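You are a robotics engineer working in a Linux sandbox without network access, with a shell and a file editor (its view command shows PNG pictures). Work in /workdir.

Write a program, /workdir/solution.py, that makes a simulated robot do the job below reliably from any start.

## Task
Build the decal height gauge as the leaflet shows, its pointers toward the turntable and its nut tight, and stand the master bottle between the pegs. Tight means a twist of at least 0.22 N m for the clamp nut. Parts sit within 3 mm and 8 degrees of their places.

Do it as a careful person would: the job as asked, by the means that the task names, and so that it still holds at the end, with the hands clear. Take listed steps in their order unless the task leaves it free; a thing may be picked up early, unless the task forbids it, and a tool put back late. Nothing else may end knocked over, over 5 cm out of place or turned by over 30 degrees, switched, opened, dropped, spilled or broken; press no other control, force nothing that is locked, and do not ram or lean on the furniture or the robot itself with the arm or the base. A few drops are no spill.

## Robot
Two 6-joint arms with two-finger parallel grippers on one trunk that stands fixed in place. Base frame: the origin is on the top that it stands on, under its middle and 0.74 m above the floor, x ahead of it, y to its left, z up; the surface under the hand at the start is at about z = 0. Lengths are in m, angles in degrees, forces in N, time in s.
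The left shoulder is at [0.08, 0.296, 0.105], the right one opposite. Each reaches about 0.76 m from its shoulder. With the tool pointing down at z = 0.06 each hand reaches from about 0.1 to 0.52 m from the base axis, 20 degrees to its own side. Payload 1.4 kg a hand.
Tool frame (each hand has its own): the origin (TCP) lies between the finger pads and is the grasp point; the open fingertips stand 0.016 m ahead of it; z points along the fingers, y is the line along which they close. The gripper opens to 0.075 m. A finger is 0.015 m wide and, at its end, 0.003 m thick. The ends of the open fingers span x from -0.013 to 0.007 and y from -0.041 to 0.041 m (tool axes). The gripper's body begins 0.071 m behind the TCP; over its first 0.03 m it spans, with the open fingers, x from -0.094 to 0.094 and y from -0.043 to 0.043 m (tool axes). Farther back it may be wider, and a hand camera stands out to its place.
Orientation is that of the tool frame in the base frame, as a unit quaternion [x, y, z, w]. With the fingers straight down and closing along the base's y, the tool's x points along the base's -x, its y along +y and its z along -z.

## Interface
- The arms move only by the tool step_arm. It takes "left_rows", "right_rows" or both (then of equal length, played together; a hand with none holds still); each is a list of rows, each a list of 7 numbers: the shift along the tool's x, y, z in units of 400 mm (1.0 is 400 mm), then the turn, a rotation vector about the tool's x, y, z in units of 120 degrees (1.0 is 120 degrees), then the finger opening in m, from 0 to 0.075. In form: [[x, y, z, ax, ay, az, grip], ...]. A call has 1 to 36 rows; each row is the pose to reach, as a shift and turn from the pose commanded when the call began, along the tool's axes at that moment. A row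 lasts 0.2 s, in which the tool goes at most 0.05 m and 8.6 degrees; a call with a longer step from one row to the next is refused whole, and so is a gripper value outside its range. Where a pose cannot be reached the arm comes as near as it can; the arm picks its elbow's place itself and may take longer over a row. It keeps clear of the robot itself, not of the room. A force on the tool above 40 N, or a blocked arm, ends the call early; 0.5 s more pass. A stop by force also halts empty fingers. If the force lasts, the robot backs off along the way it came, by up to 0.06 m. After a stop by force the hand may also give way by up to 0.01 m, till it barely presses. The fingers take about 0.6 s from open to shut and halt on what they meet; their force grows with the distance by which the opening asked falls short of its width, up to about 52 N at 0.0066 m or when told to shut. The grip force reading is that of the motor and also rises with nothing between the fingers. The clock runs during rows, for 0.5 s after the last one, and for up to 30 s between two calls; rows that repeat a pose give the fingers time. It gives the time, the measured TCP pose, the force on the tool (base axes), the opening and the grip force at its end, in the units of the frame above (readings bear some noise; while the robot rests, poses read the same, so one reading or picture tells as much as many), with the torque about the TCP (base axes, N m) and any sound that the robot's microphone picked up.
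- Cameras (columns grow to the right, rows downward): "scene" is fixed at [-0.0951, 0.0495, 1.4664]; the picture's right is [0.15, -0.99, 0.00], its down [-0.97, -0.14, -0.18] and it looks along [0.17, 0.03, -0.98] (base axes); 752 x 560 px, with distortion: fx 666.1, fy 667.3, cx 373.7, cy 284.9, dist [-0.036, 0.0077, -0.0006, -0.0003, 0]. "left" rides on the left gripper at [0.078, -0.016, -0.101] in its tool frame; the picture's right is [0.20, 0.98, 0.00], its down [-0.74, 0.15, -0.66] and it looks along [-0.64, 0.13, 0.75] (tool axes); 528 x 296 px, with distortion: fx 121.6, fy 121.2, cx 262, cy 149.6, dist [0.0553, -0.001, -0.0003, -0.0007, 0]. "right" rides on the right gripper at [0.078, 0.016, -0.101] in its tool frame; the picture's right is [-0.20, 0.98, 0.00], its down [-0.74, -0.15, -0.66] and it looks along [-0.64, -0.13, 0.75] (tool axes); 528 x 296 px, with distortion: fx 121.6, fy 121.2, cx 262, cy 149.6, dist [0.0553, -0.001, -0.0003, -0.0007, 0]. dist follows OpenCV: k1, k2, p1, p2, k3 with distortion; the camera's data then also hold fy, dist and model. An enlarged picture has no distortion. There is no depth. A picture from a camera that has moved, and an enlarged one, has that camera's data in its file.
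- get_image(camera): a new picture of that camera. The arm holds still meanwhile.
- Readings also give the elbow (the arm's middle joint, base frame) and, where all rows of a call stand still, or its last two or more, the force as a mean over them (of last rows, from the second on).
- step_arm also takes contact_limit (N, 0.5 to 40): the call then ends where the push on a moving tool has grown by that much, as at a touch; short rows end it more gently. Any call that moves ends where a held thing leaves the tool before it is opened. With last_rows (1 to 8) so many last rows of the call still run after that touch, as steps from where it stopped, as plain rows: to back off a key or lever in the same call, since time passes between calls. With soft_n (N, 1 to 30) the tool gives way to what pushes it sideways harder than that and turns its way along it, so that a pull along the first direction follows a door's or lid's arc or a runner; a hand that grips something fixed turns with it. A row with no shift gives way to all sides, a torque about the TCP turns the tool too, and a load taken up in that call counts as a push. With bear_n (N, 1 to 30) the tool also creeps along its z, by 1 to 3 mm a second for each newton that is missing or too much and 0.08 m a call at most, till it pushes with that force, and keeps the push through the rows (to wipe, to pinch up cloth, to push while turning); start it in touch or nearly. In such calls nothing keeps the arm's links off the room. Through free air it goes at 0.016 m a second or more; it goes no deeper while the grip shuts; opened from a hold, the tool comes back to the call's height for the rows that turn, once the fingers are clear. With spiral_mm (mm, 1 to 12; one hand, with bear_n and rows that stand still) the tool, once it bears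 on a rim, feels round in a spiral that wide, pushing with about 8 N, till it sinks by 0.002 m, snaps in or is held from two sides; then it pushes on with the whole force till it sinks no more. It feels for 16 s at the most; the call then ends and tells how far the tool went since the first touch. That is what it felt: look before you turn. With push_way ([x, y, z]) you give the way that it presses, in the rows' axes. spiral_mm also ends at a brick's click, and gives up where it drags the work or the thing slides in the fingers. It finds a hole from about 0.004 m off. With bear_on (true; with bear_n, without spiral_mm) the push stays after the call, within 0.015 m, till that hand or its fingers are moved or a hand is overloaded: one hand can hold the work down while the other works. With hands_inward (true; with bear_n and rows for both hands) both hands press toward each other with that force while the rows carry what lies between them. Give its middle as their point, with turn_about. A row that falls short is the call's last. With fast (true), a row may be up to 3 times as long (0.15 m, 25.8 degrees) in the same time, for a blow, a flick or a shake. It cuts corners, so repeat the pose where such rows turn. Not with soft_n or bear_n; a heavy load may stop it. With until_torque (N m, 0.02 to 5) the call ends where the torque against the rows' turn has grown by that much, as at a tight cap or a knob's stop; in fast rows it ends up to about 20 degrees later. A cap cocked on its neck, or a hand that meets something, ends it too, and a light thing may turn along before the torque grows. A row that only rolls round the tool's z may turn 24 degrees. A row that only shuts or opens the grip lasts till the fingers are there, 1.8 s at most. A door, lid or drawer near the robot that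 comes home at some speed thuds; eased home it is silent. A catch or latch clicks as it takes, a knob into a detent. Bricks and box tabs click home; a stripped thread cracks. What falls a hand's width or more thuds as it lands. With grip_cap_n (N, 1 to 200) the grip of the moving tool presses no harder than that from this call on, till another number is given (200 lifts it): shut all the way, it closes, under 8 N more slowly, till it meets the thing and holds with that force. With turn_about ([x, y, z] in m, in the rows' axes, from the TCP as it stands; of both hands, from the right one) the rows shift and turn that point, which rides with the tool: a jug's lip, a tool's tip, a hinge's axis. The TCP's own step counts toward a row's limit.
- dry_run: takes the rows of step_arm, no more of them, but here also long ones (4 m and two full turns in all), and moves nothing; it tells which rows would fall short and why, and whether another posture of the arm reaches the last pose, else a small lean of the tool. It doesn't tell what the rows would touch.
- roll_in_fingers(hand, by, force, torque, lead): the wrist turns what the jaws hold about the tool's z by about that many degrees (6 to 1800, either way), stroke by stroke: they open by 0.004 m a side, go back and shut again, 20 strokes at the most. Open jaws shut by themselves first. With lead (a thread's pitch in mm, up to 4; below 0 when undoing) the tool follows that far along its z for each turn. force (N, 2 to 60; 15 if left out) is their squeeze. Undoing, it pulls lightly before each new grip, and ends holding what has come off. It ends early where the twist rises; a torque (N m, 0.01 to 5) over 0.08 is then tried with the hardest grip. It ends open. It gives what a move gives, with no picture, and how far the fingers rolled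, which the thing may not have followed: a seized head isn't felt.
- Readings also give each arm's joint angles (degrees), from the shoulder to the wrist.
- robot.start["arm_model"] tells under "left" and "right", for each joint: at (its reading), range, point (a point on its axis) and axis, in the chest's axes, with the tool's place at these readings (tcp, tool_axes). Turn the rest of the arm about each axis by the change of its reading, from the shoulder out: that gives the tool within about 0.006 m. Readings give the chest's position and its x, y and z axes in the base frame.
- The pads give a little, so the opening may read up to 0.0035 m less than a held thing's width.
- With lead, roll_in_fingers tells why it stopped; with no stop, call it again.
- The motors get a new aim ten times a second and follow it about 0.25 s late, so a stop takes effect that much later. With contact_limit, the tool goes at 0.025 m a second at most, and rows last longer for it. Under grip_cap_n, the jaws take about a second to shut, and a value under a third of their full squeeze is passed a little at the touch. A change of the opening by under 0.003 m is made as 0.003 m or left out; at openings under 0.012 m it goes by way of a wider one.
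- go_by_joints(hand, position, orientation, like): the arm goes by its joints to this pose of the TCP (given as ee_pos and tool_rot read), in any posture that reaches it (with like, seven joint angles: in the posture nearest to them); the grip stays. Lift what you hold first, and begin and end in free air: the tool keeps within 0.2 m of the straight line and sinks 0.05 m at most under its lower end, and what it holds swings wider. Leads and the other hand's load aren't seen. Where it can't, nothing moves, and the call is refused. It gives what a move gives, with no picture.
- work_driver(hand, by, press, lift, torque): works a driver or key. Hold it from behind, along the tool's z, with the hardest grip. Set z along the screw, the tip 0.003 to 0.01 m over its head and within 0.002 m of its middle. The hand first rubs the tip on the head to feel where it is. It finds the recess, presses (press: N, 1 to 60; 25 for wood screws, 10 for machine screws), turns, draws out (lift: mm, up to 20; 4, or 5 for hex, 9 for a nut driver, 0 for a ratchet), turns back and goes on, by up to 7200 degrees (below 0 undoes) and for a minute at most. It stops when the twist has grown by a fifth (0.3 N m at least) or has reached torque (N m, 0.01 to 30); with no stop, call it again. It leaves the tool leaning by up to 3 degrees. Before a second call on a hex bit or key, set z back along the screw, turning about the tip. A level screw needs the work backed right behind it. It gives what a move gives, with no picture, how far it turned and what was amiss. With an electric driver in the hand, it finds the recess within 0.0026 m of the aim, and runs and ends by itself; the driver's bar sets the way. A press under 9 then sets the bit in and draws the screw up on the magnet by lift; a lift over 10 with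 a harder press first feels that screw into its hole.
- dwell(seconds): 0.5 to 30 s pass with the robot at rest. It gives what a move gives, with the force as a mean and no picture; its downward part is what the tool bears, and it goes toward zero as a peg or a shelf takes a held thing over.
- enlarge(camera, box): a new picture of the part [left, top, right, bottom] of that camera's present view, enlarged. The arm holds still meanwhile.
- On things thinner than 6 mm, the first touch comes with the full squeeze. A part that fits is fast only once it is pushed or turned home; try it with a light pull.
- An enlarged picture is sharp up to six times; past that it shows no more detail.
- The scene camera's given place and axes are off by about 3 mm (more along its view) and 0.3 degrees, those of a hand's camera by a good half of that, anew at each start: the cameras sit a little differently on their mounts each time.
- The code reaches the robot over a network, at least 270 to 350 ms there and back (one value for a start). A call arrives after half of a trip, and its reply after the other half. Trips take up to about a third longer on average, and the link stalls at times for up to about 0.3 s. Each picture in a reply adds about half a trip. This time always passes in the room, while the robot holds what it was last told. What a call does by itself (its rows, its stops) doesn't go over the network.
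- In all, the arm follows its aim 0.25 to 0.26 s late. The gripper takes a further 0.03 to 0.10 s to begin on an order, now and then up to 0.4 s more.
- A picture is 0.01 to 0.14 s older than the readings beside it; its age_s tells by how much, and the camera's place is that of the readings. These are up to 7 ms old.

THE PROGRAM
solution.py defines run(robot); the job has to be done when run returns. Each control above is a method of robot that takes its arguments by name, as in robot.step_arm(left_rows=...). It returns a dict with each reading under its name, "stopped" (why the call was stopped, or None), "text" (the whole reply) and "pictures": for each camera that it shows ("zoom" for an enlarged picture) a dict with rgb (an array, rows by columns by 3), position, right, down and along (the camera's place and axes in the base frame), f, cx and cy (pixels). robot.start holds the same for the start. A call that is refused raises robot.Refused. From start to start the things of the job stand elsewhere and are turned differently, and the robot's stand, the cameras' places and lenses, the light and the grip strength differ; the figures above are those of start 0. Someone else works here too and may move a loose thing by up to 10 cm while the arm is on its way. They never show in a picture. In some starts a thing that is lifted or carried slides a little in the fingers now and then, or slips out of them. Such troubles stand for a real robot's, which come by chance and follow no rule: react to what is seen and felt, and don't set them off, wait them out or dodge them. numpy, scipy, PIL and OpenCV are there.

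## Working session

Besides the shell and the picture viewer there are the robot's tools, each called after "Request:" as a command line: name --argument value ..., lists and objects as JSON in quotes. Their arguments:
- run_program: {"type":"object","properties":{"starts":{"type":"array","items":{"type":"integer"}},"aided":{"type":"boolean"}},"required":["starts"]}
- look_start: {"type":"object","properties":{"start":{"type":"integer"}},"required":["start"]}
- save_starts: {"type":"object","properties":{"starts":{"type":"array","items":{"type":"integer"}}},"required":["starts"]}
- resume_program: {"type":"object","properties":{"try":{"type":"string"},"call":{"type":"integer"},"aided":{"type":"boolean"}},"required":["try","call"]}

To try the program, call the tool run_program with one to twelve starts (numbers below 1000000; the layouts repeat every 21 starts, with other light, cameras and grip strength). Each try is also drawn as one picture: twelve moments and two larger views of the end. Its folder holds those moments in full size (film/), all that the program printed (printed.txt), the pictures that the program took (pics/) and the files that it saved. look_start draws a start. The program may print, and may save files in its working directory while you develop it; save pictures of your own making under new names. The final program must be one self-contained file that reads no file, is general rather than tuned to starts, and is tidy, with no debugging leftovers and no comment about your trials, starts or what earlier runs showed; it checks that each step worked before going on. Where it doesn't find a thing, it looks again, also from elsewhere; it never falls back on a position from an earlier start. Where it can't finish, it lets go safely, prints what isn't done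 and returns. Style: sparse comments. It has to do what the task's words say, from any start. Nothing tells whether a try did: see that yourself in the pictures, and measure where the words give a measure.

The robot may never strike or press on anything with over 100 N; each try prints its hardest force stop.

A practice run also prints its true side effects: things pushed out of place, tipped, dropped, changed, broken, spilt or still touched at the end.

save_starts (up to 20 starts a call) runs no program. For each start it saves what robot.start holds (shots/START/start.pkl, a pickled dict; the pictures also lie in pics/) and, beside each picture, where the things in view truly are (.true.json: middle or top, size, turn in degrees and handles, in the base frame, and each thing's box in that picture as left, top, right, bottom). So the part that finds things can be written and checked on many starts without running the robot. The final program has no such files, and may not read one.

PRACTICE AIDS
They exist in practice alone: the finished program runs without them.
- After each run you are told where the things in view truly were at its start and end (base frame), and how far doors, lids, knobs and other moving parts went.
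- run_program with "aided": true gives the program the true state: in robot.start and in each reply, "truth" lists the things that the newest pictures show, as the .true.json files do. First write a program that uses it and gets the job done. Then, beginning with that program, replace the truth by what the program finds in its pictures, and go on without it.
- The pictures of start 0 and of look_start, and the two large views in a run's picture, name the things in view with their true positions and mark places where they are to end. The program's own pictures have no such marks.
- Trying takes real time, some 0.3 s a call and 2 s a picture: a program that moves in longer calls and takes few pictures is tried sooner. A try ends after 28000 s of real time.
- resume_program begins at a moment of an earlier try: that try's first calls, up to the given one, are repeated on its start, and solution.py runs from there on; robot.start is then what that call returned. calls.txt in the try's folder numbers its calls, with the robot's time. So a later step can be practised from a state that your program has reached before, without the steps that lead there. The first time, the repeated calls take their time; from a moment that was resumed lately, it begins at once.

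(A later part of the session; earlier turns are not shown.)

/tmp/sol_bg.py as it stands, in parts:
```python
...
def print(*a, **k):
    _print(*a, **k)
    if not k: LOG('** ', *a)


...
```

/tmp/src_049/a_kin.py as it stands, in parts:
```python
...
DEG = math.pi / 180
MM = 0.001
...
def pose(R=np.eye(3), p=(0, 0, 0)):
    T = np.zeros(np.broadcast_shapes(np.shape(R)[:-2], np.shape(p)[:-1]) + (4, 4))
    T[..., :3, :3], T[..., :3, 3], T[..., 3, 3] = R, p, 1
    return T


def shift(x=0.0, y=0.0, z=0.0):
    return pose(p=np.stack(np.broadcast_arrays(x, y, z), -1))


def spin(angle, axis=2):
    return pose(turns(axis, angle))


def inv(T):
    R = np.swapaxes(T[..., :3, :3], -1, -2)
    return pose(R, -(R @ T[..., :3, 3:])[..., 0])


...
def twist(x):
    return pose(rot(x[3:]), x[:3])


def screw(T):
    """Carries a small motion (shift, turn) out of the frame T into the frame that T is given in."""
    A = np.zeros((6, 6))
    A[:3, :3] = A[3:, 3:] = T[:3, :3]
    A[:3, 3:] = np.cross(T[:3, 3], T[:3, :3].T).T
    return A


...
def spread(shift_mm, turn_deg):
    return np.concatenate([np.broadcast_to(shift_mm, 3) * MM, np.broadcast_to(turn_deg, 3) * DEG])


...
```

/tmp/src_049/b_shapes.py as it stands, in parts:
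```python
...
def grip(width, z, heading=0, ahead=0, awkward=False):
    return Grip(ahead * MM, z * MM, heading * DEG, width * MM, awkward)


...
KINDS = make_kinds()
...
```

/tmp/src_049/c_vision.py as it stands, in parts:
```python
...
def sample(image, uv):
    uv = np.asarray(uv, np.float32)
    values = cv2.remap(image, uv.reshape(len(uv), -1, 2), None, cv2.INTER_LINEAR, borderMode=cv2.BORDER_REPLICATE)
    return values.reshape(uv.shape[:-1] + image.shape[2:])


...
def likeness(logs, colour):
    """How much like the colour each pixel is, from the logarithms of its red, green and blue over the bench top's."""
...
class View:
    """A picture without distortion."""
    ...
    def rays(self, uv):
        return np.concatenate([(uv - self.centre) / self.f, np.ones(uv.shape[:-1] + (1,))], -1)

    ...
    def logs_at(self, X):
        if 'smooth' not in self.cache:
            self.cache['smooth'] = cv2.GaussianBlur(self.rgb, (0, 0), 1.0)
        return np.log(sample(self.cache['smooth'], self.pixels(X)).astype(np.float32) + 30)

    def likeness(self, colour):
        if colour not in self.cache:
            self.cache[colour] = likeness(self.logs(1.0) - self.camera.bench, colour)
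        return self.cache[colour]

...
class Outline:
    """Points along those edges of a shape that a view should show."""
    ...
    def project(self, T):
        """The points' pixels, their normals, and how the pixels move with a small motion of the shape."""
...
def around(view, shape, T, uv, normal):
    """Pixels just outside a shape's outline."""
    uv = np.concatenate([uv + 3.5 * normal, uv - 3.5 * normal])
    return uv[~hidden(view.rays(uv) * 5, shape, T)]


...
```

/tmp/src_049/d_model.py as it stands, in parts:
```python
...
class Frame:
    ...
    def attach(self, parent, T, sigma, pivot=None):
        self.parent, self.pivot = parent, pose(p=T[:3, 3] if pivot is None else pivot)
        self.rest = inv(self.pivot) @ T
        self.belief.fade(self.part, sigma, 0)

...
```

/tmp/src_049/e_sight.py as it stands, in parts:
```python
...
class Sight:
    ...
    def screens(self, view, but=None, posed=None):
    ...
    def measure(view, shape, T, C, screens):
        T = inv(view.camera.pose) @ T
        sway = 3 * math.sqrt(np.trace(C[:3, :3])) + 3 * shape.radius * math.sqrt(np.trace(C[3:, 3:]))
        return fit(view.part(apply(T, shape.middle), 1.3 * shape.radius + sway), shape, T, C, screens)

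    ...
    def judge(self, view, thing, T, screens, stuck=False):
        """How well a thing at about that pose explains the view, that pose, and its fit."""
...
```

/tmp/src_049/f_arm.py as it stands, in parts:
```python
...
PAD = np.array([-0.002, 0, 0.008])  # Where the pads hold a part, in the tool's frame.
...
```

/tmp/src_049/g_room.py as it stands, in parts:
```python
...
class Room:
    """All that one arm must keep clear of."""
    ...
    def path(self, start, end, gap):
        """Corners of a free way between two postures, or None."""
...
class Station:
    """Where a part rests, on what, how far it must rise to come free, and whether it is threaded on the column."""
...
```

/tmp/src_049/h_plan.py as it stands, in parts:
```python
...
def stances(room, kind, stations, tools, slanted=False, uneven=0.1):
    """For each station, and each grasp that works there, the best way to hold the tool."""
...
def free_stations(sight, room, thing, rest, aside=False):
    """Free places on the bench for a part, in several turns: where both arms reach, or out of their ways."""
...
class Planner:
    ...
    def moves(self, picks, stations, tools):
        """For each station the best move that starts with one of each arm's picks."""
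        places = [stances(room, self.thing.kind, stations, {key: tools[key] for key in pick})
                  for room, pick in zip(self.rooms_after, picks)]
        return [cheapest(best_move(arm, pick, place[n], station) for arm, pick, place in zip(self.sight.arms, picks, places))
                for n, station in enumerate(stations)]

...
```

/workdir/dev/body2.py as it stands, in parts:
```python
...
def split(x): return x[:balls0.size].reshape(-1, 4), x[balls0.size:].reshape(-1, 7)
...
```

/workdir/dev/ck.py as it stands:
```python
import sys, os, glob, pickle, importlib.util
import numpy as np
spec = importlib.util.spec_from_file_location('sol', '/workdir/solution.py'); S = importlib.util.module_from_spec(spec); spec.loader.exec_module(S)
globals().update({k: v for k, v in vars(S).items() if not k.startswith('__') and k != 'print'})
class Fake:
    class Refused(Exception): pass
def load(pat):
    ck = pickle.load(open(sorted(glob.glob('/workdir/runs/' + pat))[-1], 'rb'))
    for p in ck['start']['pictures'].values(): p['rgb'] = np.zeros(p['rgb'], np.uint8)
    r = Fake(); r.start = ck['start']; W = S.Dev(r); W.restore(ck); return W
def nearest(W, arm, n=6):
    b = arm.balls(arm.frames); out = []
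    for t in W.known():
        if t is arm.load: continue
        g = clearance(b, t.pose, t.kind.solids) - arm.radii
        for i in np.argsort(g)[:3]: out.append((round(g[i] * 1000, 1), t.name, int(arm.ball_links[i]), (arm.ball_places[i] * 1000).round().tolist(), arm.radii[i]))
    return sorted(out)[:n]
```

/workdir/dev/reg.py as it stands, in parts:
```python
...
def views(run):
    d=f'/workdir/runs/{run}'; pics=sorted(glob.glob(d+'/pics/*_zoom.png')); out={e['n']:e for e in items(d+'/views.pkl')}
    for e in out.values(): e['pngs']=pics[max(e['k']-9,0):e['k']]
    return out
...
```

View /tmp/m.png

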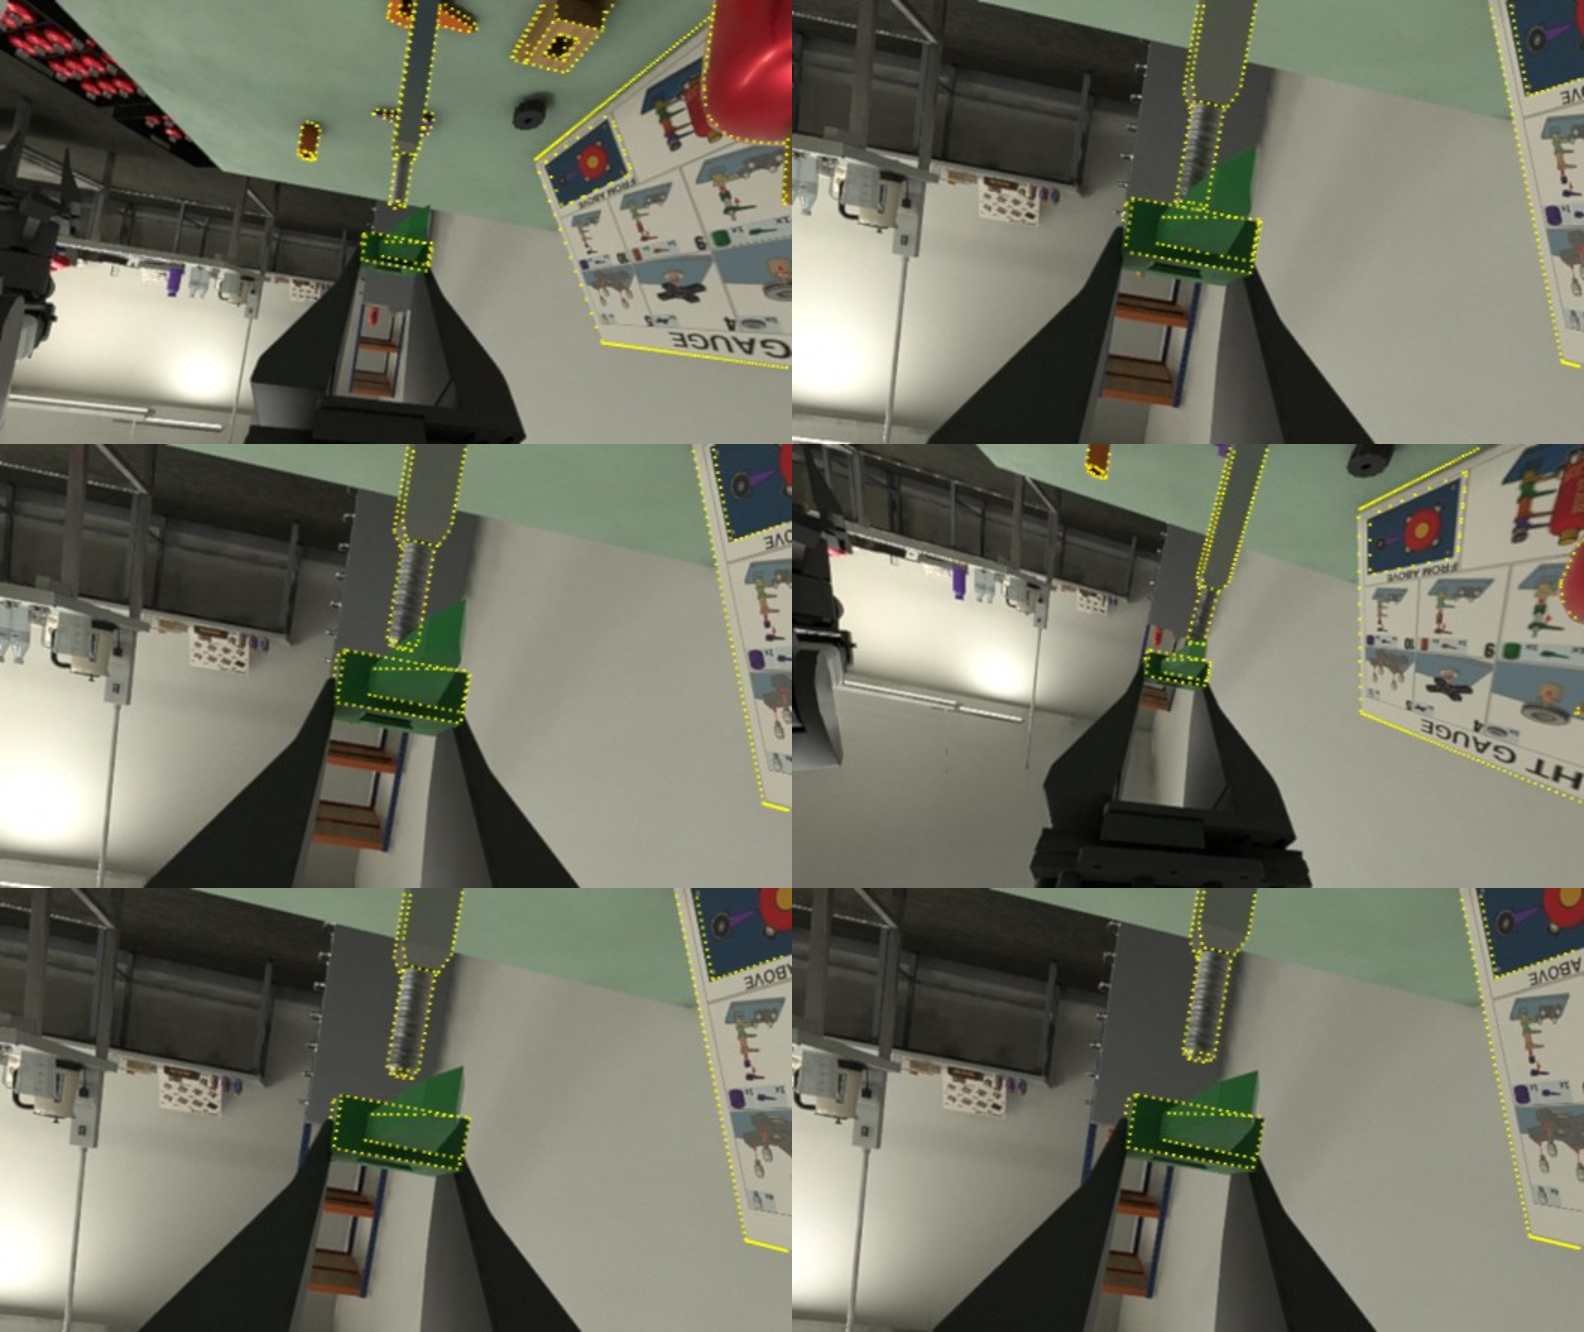

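```bash
cd /workdir; sed -n 140,342p src/c_vision.py
```

```text
        """For each point the offset along its normal to the likeliest edge, and how clear that edge is."""
        blur = 0.8 if reach < 3.5 else 1.5
        step = max(0.5, blur / 2)
        t = np.arange(-int(reach / step) - 2, int(reach / step) + 3) * step
        gx, gy = (sample(g, uv[:, None] + t[:, None] * normal[:, None]) for g in self.slopes(blur))
        nx, ny = normal.T[:, :, None, None]
        g = np.maximum(norm(gx * nx + gy * ny) - norm(gx * ny - gy * nx), 0)
        before, mid, after = g[:, :-2], g[:, 1:-1], g[:, 2:]
        clear = mid ** 2 / (mid ** 2 + 0.03 ** 2) * ((mid >= before) & (mid > after))
        best = (clear * np.exp(-0.5 * (t[1:-1] / (0.6 * reach)) ** 2)).argmax(1)
        k = np.arange(len(uv)), best
        bend = np.minimum(before[k] - 2 * mid[k] + after[k], -1e-9)
        return t[1:-1][best] + step * np.clip(0.5 * (before[k] - after[k]) / bend, -1, 1), clear[k]

    def shift_scores(self, uv, normal, weight, reach):
        """The mean edge strength under the points for every shift of them by up to so many pixels."""
        bins = np.round(np.arctan2(normal[:, 1], normal[:, 0]) / (math.pi / 12)).astype(int) % 12
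        return shifted_mean([self.edge_maps()[k] for k in bins], uv, weight, reach)


def stitch(views):
    """Joins views of one camera from one place."""
    f = max(view.f for view in views)
    corners = np.array([[-view.centre, view.size - 1 - view.centre] / np.array(view.f / f) for view in views])
    low = corners[:, 0].min(0)
    rgb = np.zeros((*(corners[:, 1].max(0) - low).astype(int)[::-1], 3), np.uint8)
    for view, (corner, _) in zip(views, corners):
        cv2.warpAffine(view.rgb, np.c_[np.eye(2) * f / view.f, corner - low], rgb.shape[1::-1], rgb, cv2.INTER_LINEAR,
                       cv2.BORDER_TRANSPARENT)
    return View(views[0].camera, rgb, f, -low)


def shifted_mean(maps, uv, weight, reach):
    total = np.zeros((2 * reach + 1, 2 * reach + 1), np.float32)
    for image, (u, v), w in zip(maps, np.round(uv).astype(int).tolist(), weight.tolist()):
        u0, v0 = max(u - reach, 0), max(v - reach, 0)
        patch = image[v0:max(v + reach + 1, 0), u0:max(u + reach + 1, 0)]
        du, dv = u0 - u + reach, v0 - v + reach
        total[dv:dv + patch.shape[0], du:du + patch.shape[1]] += w * patch
    return total / weight.sum()


def facing(shape, T):
    """The points of a shape's skin that face the camera."""
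    X = apply(T, shape.skin)
    X = X[(shape.skin_normals @ T[:3, :3].T * X).sum(1) < -0.25 * norm(X)]
    return X[~hidden(X, shape, T)]


class Outline:
    """Points along those edges of a shape that a view should show."""

    def __init__(self, view, shape, T, screens=None):
        self.view = view
        eye = inv(T)[:3, 3]
        f0, f1 = ((eye - shape.a) * shape.n0).sum(1) > 0, ((eye - shape.a) * shape.n1).sum(1) > 0
        A, B = apply(T, shape.a), apply(T, shape.b)
        rim = f0 != f1
        keep = np.flatnonzero((rim | (f0 & (shape.bend > 0.5))) & (np.maximum(A[:, 2], B[:, 2]) > 0.01))
        ends = np.cumsum(np.minimum(norm(view.pixels(A[keep]) - view.pixels(B[keep])), 1500))
        s = np.arange(1.25, ends[-1] if len(keep) else 0, 2.5)
        i = np.searchsorted(ends, s)
        e = keep[i]
        way = shape.b[e] - shape.a[e]
        P = shape.b[e] - way * ((ends[i] - s) / np.diff(ends, prepend=0)[i])[:, None]
        X = apply(T, P)
        ok = np.flatnonzero(view.shows(X))
        framed = len(ok) / max(len(X), 1)
        ok = ok[::len(ok) // 500 + 1]
        ok = ok[~hidden(X[ok], shape, T)]
        count = len(ok)
        if screens:
            ok = ok[~screens.hide(X[ok])]
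        self.share = framed * len(ok) / max(count, 1)
        self.P, self.way = P[ok], way[ok] / norm(way[ok])[:, None]
        self.weight = np.where(rim[e], 1.0, np.where(shape.bend[e] > 1.2, 0.6, 0.3))[ok]

    def project(self, T):
        """The points' pixels, their normals, and how the pixels move with a small motion of the shape."""
        X = apply(T, self.P)
        uv = self.view.pixels(X)
        G = (T[:2, :3] - (X[:, :2] / X[:, 2:])[..., None] * T[2, :3]) * (self.view.f / X[:, 2, None, None])
        t = (G @ self.way[..., None])[..., 0]
        normal = np.stack([t[:, 1], -t[:, 0]], 1) / (norm(t)[:, None] + 1e-12)
        return uv, normal, np.concatenate([G, np.cross(self.P[:, None], G)], 2)


Fit = namedtuple('Fit', 'motion information pull score share count')
FEW = 16


def rough_fit(outline, T, C):
    """The small motion that lays the outline best on the picture's edges, by trying shifts of it."""
    view = outline.view
    uv, normal, F = outline.project(T)
    mean = F.mean(0)
    warp = (normal[:, None] @ (F - mean))[:, 0]
    values, vectors = np.linalg.eig(C @ warp.T @ warp / len(warp))
    size, way = math.sqrt(max(values.real.max(), 0)), vectors[:, values.real.argmax()].real
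    way = way * size / (math.sqrt(np.square(warp @ way).mean()) + 1e-12)
    rest = C - np.outer(way, way)
    shifts = mean @ rest @ mean.T + np.eye(2)
    reach = int(min(3 * math.sqrt(shifts.diagonal().max()) + 1, 90))
    grid = np.stack(np.meshgrid(*[np.arange(-reach, reach + 1)] * 2), -1)
    unlikely = (grid @ np.linalg.inv(shifts) * grid).sum(-1)
    tries, few = [], slice(None, None, len(uv) // 150 + 1)
    count = min(int(size / 1.2), 6)
    for amount in np.arange(-count, count + 1) * 2.5 / (count + 0.5):
        uv, normal, F = outline.project(T @ twist(way * amount))
        scores = view.shift_scores(uv[few], normal[few], outline.weight[few], reach) - 0.008 * (unlikely + amount ** 2)
        tries.append((scores.max(), amount, tuple(grid.reshape(-1, 2)[scores.argmax()])))
    score, amount, best = max(tries)
    return way * amount + rest @ mean.T @ np.linalg.solve(shifts - 0.9 * np.eye(2), best)


def fit(view, shape, T, C, screens):
    """Fits a shape whose pose is known up to a small motion of covariance C; None where too little of it shows."""
    outline = Outline(view, shape, T, screens)
    if len(outline.P) < FEW:
        return None
    uv, normal, F = outline.project(T)
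    doubt = math.sqrt((F @ C * F).sum(2).mean())
    motion = rough_fit(outline, T, C) if doubt > 1.5 else np.zeros(6)
    slack = max(1.2, 0.35 * MM * view.f / norm(apply(T, shape.middle)))
    for k, reach in enumerate((7, 5, 3.4, 2.6, 2.2, 2.2) if doubt > 1.5 else (3.4, 2.6, 2.2)):
        if doubt > 1.5 and k in (0, 3):
            outline = Outline(view, shape, T @ twist(motion), screens)
            if len(outline.P) < FEW:
                return None
        uv, normal, F = outline.project(T @ twist(motion))
        J = (normal[:, None] @ F)[:, 0]
        offset, clear = view.edge_offsets(uv, normal, max(reach, 1.3 * slack))
        weight = clear * outline.weight * min(1.0, 80 / len(J)) / (0.35 * reach) ** 2
        start = motion
        for scale in (0.5, 0.35, 0.25):
            miss = offset - J @ (motion - start)
            w = weight / (1 + (miss / (scale * reach)) ** 2) ** 2
            H, pull = J.T @ (J * w[:, None]), J.T @ (w * (offset + J @ start))
            motion = C @ np.linalg.solve(np.eye(6) + H @ C, pull)
    score = np.average(clear * (np.abs(miss) < slack), weights=outline.weight)
    return Fit(motion, H, pull, float(score), outline.share, len(J))


def evidence(found, C):
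    """The logarithm of how likely a fit is where the motion has covariance C."""
    M = np.eye(6) + found.information @ C
    return (found.pull @ C @ np.linalg.solve(M, found.pull) - np.linalg.slogdet(M)[1]) / 2


class Patches:
    """Bits of several outlines, to find the one motion in the camera's frame that lays them all on the picture's edges."""
    REACH, CELL = 70, 60

    def __init__(self, view, outlines):
        self.view, self.information = view, np.zeros((6, 6))
        points, maps, owners = [], [], []
        for owner, (outline, T) in enumerate(outlines):
            uv, normal, F = outline.project(T)
            J, cells = (normal[:, None] @ F)[:, 0] @ screw(inv(T)), uv // self.CELL @ [1, 1000]
            for k in (cells == cell for cell in np.unique(cells)):
                worth = min(outline.weight[k].sum() / 5, 6)
                if worth > 1:
                    scores = view.shift_scores(uv[k], normal[k], outline.weight[k], self.REACH)
                    maps.append(worth * np.mean([cv2.dilate(scores, np.ones((n, n))) for n in (3, 5, 11)], 0))
                    points.append(apply(T, outline.P[k]).mean(0))
                    owners.append(owner)
                    self.information += J[k].T @ J[k] * worth / k.sum() / 6 ** 2
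        self.X, self.maps, self.owners = np.array(points, np.float32), np.array(maps), np.array(owners)

    def scores(self, motions):
        """For each motion, the score of each patch."""
        X, motions = self.X, motions.astype(np.float32)[..., None, :]
        shifts = self.view.pixels(X + motions[..., :3] + np.cross(motions[..., 3:], X)) - self.view.pixels(X)
        u, v = np.moveaxis(np.clip(shifts + self.REACH + 0.5, 0, 2 * self.REACH).astype(int), -1, 0)
        return self.maps[np.arange(len(X)), v, u]

    def best(self, C, dice):
        """The best of the motions of covariance C, and its score less its unlikeliness."""
        L, tries = np.linalg.cholesky(C + 1e-10 * np.eye(6)), dice.normal(0, 1.3, (30000, 6))
        for step in (0.5, 0.35, 0.25, 0.18, 0.12, 0.08, 0.05, 0.03, 0):
            totals = self.scores(tries @ L.T).sum(1) - np.square(tries).sum(1) / 2
            kept = tries[np.argsort(-totals)[:150]]
            tries = np.vstack([kept, np.repeat(kept, 25, 0) + dice.normal(0, step, (25 * len(kept), 6))])
        return L @ kept[0], totals.max()


def around(view, shape, T, uv, normal):
    """Pixels just outside a shape's outline."""
    uv = np.concatenate([uv + 3.5 * normal, uv - 3.5 * normal])
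    return uv[~hidden(view.rays(uv) * 5, shape, T)]


def slide_fit(view, kind, T, reach):
    """The score of edges and colour together for the best shift of a kind of thing, and that shift in pixels."""
    outline, skin = Outline(view, kind.shape, T), facing(kind.shape, T)
    if len(outline.P) < FEW or not len(skin):
        return 0.0, np.zeros(2)
    uv, normal, weight = (a[::len(outline.P) // 70 + 1] for a in (*outline.project(T)[:2], outline.weight))
    scores = view.shift_scores(uv, normal, weight, reach)
    for sign, uv in ((0.5, view.pixels(skin[::len(skin) // 24 + 1])), (-0.4, around(view, kind.shape, T, uv, normal))):
        if len(uv):
            scores += sign * shifted_mean([view.likeness(kind.colour)] * len(uv), uv, np.ones(len(uv)), reach)
    return float(scores.max()), np.array(np.unravel_index(scores.argmax(), scores.shape)[::-1]) - reach
```

```bash
cd /workdir/dev; cat > rep55.py <<'EOF'
from ck import *
import json, cv2, types, sys
def pic(path):
    d = json.load(open(path[:-4] + '.json')); d['rgb'] = cv2.imread(path)[..., ::-1].copy(); return d
def items(p):
    with open(p,'rb') as f:
        while True:
            try: yield pickle.load(f)
            except Exception: return
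np.set_printoptions(precision=2)
d='/workdir/runs/049_start2055'
W=load('049_start2055/ck_*end*'); t=W.things['green pointer']; arm=W.arms[0]
print('tilt of tool in part', math.degrees(math.acos(-inv(t.local)[2,2])), (inv(t.local)@shift(*PAD))[:3,3]*1000)
room=Room(W,arm); key=(grip(arm.span/MM,0),0)
for rest in t.kind.rests:
    st=free_stations(W,room,t,rest)
    for h in (0,0.002,0.004,0.008):
        s2=[Station(shift(z=h)@s.local) for s in st]
        print(len(st),h,sum(bool(p) for p in stances(room,t.kind,s2,{key:inv(t.local)},uneven=0.6)))
pics=sorted(glob.glob(d+'/pics/*_zoom.png'), key=lambda p:int(os.path.basename(p).split('_')[0])); mv=list(items(d+'/moves.pkl'))
V={e['n']:e for e in items(d+'/views.pkl')}
good=None
for n in (374,378,380,389,393):
    e=V[n]; p=pic(pics[e['k']-1]); v=View(arm.camera,p['rgb'],p['f'],(p['cx'],p['cy']))
    for a in W.arms:
        m=[m for m in mv if m['hand']==a.hand and m['n']<=n]; a.q=m[-1]['q']
    fing=e['arms'][0][0]; arm.gap=e['arms'][0][1]; local=inv(fing)@e['poses']['green pointer']
    t.attach(arm.fingers,local,np.zeros(6),PAD); s=W.screens(v,t)
    out=[]
    for pitch in range(-21,22,3):
        L=shift(*PAD)@spin(pitch*DEG,1)@shift(*-PAD)@local; T=arm.fingers.pose@L
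        C=np.diag(np.square(spread((1,0.3,1),(0.4,1,0.4)))); A=screw(inv(L)@shift(*PAD))
        f=W.measure(v,t.kind.shape,T,A@C@A.T,s); X=inv(arm.camera.pose)@T@twist(f.motion)
        o=Outline(v,t.kind.shape,X,s); uv,nm,_=o.project(X); ar=around(v,t.kind.shape,X,uv,nm)
        lk=v.likeness('green'); j=W.judge(v,t,T,s,True)
        out.append(f'{pitch}:{f.score:.2f}/{f.count}/{sample(lk,ar[None]).mean():.2f}/J{j.score:.2f}')
    print(n,' '.join(out))
EOF
OMP_NUM_THREADS=1 PYTHONPATH=.:$PYTHONPATH timeout 560 python rep55.py
```

```text
tilt of tool in part 57.95411252733304 [ 4.21  0.04 15.7 ]
60 0 0
60 0.002 0
60 0.004 0
60 0.008 0
60 0 0
60 0.002 0
60 0.004 0
60 0.008 0
374 -21:0.27/168/0.02/J0.53 -18:0.33/159/0.01/J0.57 -15:0.41/161/0.01/J0.52 -12:0.55/155/0.02/J0.54 -9:0.56/149/0.30/J0.55 -6:0.58/130/0.34/J0.61 -3:0.67/127/0.50/J0.60 0:0.65/95/0.37/J0.63 3:0.61/95/0.35/J0.59 6:0.37/131/0.32/J0.59 9:0.26/147/0.30/J0.26 12:0.23/150/0.18/J0.25 15:0.19/159/0.15/J0.00 18:0.17/168/0.11/J0.00 21:0.18/182/0.11/J0.30
378 -21:0.29/324/0.06/J0.27 -18:0.22/312/0.04/J0.31 -15:0.47/279/0.00/J0.66 -12:0.42/274/0.06/J0.48 -9:0.40/281/0.15/J0.69 -6:0.46/235/0.40/J0.70 -3:0.63/232/0.22/J0.71 0:0.61/165/0.29/J0.57 3:0.54/166/0.23/J0.56 6:0.35/234/0.39/J0.50 9:0.23/238/0.19/J0.00 12:0.19/279/0.17/J0.00 15:0.18/293/0.11/J0.29 18:0.18/303/0.08/J0.00 21:0.17/324/0.07/J0.29
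380 -21:0.27/323/0.05/J0.27 -18:0.23/300/0.04/J0.28 -15:0.46/274/0.00/J0.65 -12:0.41/271/0.06/J0.67 -9:0.37/257/0.17/J0.70 -6:0.48/233/0.40/J0.69 -3:0.62/227/0.20/J0.70 0:0.57/163/0.28/J0.58 3:0.51/161/0.21/J0.56 6:0.32/238/0.40/J0.48 9:0.22/247/0.28/J0.00 12:0.15/280/0.20/J0.00 15:0.14/299/0.16/J0.23 18:0.15/318/0.11/J0.32 21:0.13/326/0.08/J0.31
389 -21:0.28/154/0.02/J0.46 -18:0.35/145/0.01/J0.45 -15:0.37/142/0.01/J0.50 -12:0.36/134/0.01/J0.53 -9:0.47/125/0.06/J0.65 -6:0.52/114/0.05/J0.69 -3:0.64/110/0.07/J0.65 0:0.66/81/0.20/J0.69 3:0.66/86/0.09/J0.61 6:0.43/116/0.19/J0.66 9:0.34/121/0.17/J0.50 12:0.27/138/0.10/J0.39 15:0.24/145/0.06/J0.38 18:0.25/159/0.05/J0.28 21:0.24/164/0.04/J0.28
393 -21:0.22/312/0.05/J0.26 -18:0.22/312/0.04/J0.25 -15:0.23/295/0.02/J0.30 -12:0.38/263/0.01/J0.66 -9:0.41/256/0.01/J0.73 -6:0.36/248/0.01/J0.76 -3:0.50/156/0.35/J0.78 0:0.58/154/0.35/J0.78 3:0.50/153/0.28/J0.59 6:0.41/232/0.38/J0.50 9:0.29/246/0.22/J0.00 12:0.17/283/0.17/J0.30 15:0.14/299/0.13/J0.26 18:0.11/321/0.09/J0.27 21:0.11/338/0.09/J0.34
```

```bash
cd /workdir/dev; cat > spill.py <<'EOF'
from ck import *
import json, cv2, types, sys, re
def pic(path):
    d = json.load(open(path[:-4] + '.json')); d['rgb'] = cv2.imread(path)[..., ::-1].copy(); return d
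def items(p):
    with open(p,'rb') as f:
        while True:
            try: yield pickle.load(f)
            except Exception: return
def spill(view, kind, T):
    uv, normal = Outline(view, kind.shape, T).project(T)[:2]
    X = view.rays(around(view, kind.shape, T, uv, normal))
    return likeness(view.logs_at(X[None]) - view.camera.bench, kind.colour).mean() if len(X) else 0
def one(d):
    W=load(os.path.basename(d)+'/ck_*end*'); out=[]
    pics=sorted(glob.glob(d+'/pics/*_zoom.png'), key=lambda p:int(os.path.basename(p).split('_')[0])); mv=list(items(d+'/moves.pkl'))
    L={int(l.split()[0]):l for l in open(d+'/log.txt') if ' see ' in l}
    for e in items(d+'/views.pkl'):
        if e['cam']=='scene' or e['n'] not in L: continue
        arm=W.arms[e['cam']=='right']; m=[m for m in mv if m['hand']==arm.hand and m['n']<=e['n']]
        if not m or not m[-1]['held'] or 'fing' in L[e['n']]: continue
        names=re.findall(r'(\w+ spacer|\w+ pointer|bush|bottle) ([\d.]+)/[\d.]+ e=.*?t(\d+)',L[e['n']])
        if not names: continue
        name,score,tilt=names[-1]; p=pic(pics[e['k']-1]); v=View(arm.camera,p['rgb'],p['f'],(p['cx'],p['cy']))
        out.append((d[14:],e['n'],name,float(score),int(tilt),float(spill(v,KINDS[name],inv(e['eye'])@e['poses'][name]))))
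    return out
from multiprocessing import Pool
with Pool(2) as p: R=sum(p.map(one,[d for d in sorted(glob.glob('/workdir/runs/04[259]_*')) if glob.glob(d+'/ck_*end*')]),[])
for k in ('bush','spacer','pointer','bottle'):
    s=np.array([r[5] for r in R if k in r[2]]); print(k,len(s),['%.3f'%x for x in np.percentile(s,[50,90,97,99,100])])
for r in R:
    if r[5]>0.1: print(*r[:5],'%.2f'%r[5])
EOF
OMP_NUM_THREADS=1 PYTHONPATH=.:$PYTHONPATH timeout 560 python spill.py | head -120
```

```text
bush 90 ['0.000', '0.053', '0.187', '0.208', '0.228']
spacer 336 ['0.000', '0.051', '0.248', '0.286', '0.321']
pointer 372 ['0.000', '0.058', '0.142', '0.308', '0.435']Traceback (most recent call last):
  File "/workdir/dev/spill.py", line 30, in <module>
    s=np.array([r[5] for r in R if k in r[2]]); print(k,len(s),['%.3f'%x for x in np.percentile(s,[50,90,97,99,100])])
                                                                                  ~~~~~~~~~~~~~^^^^^^^^^^^^^^^^^^^^^
    return _quantile_unchecked(
        a, q, axis, out, overwrite_input, method, keepdims, weights)
    return _ureduce(a,
                    func=_quantile_ureduce_func,
    ...<5 lines>...
                    overwrite_input=overwrite_input,
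                    method=method)
    r = func(a, **kwargs)
    result = _quantile(arr,
                       quantiles=q,
    ...<2 lines>...
                       out=out,
                       weights=wgt)
    slices_having_nans = np.isnan(arr[-1, ...])
                                  ~~~^^^^^^^^^
IndexError: index -1 is out of bounds for axis 0 with size 0
```

```bash
cd /workdir/dev; sed -i "s/for k in ('bush','spacer','pointer','bottle')/for k in ('bush','spacer','pointer')/" spill.py; OMP_NUM_THREADS=1 PYTHONPATH=.:$PYTHONPATH timeout 560 python spill.py | head -120
```

```text
bush 90 ['0.000', '0.053', '0.187', '0.208', '0.228']
spacer 336 ['0.000', '0.051', '0.248', '0.286', '0.321']
pointer 372 ['0.000', '0.058', '0.142', '0.308', '0.435']
042_start2020 337 yellow spacer 0.9 0 0.19
042_start2021 304 yellow spacer 0.84 0 0.11
042_start2021 334 yellow pointer 0.68 0 0.44
042_start2021 336 yellow pointer 0.66 11 0.28
042_start2022 439 yellow spacer 0.84 0 0.31
042_start2023 309 yellow spacer 0.81 0 0.19
042_start2025 299 yellow spacer 0.8 0 0.24
042_start2025 315 yellow pointer 0.67 0 0.12
042_start2027 152 bush 0.85 0 0.23
042_start2027 154 bush 0.86 5 0.21
042_start2027 164 bush 0.85 4 0.20
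042_start2027 460 yellow spacer 0.83 0 0.26
042_start2028 284 yellow spacer 0.83 0 0.28
042_start2029 277 yellow spacer 0.81 0 0.21
042_start2030 295 yellow spacer 0.83 0 0.25
045_start2032 80 bush 0.66 0 0.18
045_start2032 284 yellow spacer 0.84 0 0.28
045_start2033 305 yellow spacer 0.81 0 0.25
045_start2033 320 yellow pointer 0.62 1 0.12
045_start2034 438 yellow spacer 0.73 0 0.20
045_start2035 339 yellow spacer 0.79 0 0.20
045_start2035 375 yellow pointer 0.85 0 0.11
045_start2036 520 yellow spacer 0.83 0 0.32
045_start2037 326 yellow spacer 0.78 0 0.23
045_start2038 365 yellow spacer 0.86 0 0.17
045_start2041 316 yellow spacer 0.91 0 0.17
045_start2042 293 yellow spacer 0.88 0 0.10
045_start2042 323 yellow pointer 0.79 2 0.14
049_start2044 324 yellow spacer 0.78 0 0.20
049_start2046 282 yellow spacer 0.82 0 0.19
049_start2046 297 yellow pointer 0.74 1 0.11
049_start2047 392 yellow spacer 0.77 0 0.26
049_start2048 354 yellow spacer 0.81 0 0.27
049_start2048 369 yellow pointer 0.7 1 0.13
049_start2048 371 yellow pointer 0.81 1 0.12
049_start2048 373 yellow pointer 0.82 1 0.11
049_start2049 359 yellow spacer 0.81 0 0.29
049_start2051 290 yellow spacer 0.83 0 0.22
049_start2052 283 yellow spacer 0.84 0 0.20
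049_start2053 298 yellow spacer 0.86 0 0.32
049_start2055 293 yellow spacer 0.78 0 0.22
049_start2055 310 yellow pointer 0.68 2 0.10
049_start2055 374 green pointer 0.67 1 0.37
049_start2055 378 green pointer 0.61 11 0.25
049_start2055 380 green pointer 0.59 11 0.28
049_start2055 389 green pointer 0.66 17 0.21
049_start2055 391 green pointer 0.6 8 0.35
049_start2055 393 green pointer 0.58 7 0.34
049_start2055 402 green pointer 0.59 15 0.22
049_start2055 404 green pointer 0.59 6 0.28
049_start2055 406 green pointer 0.59 6 0.29
```

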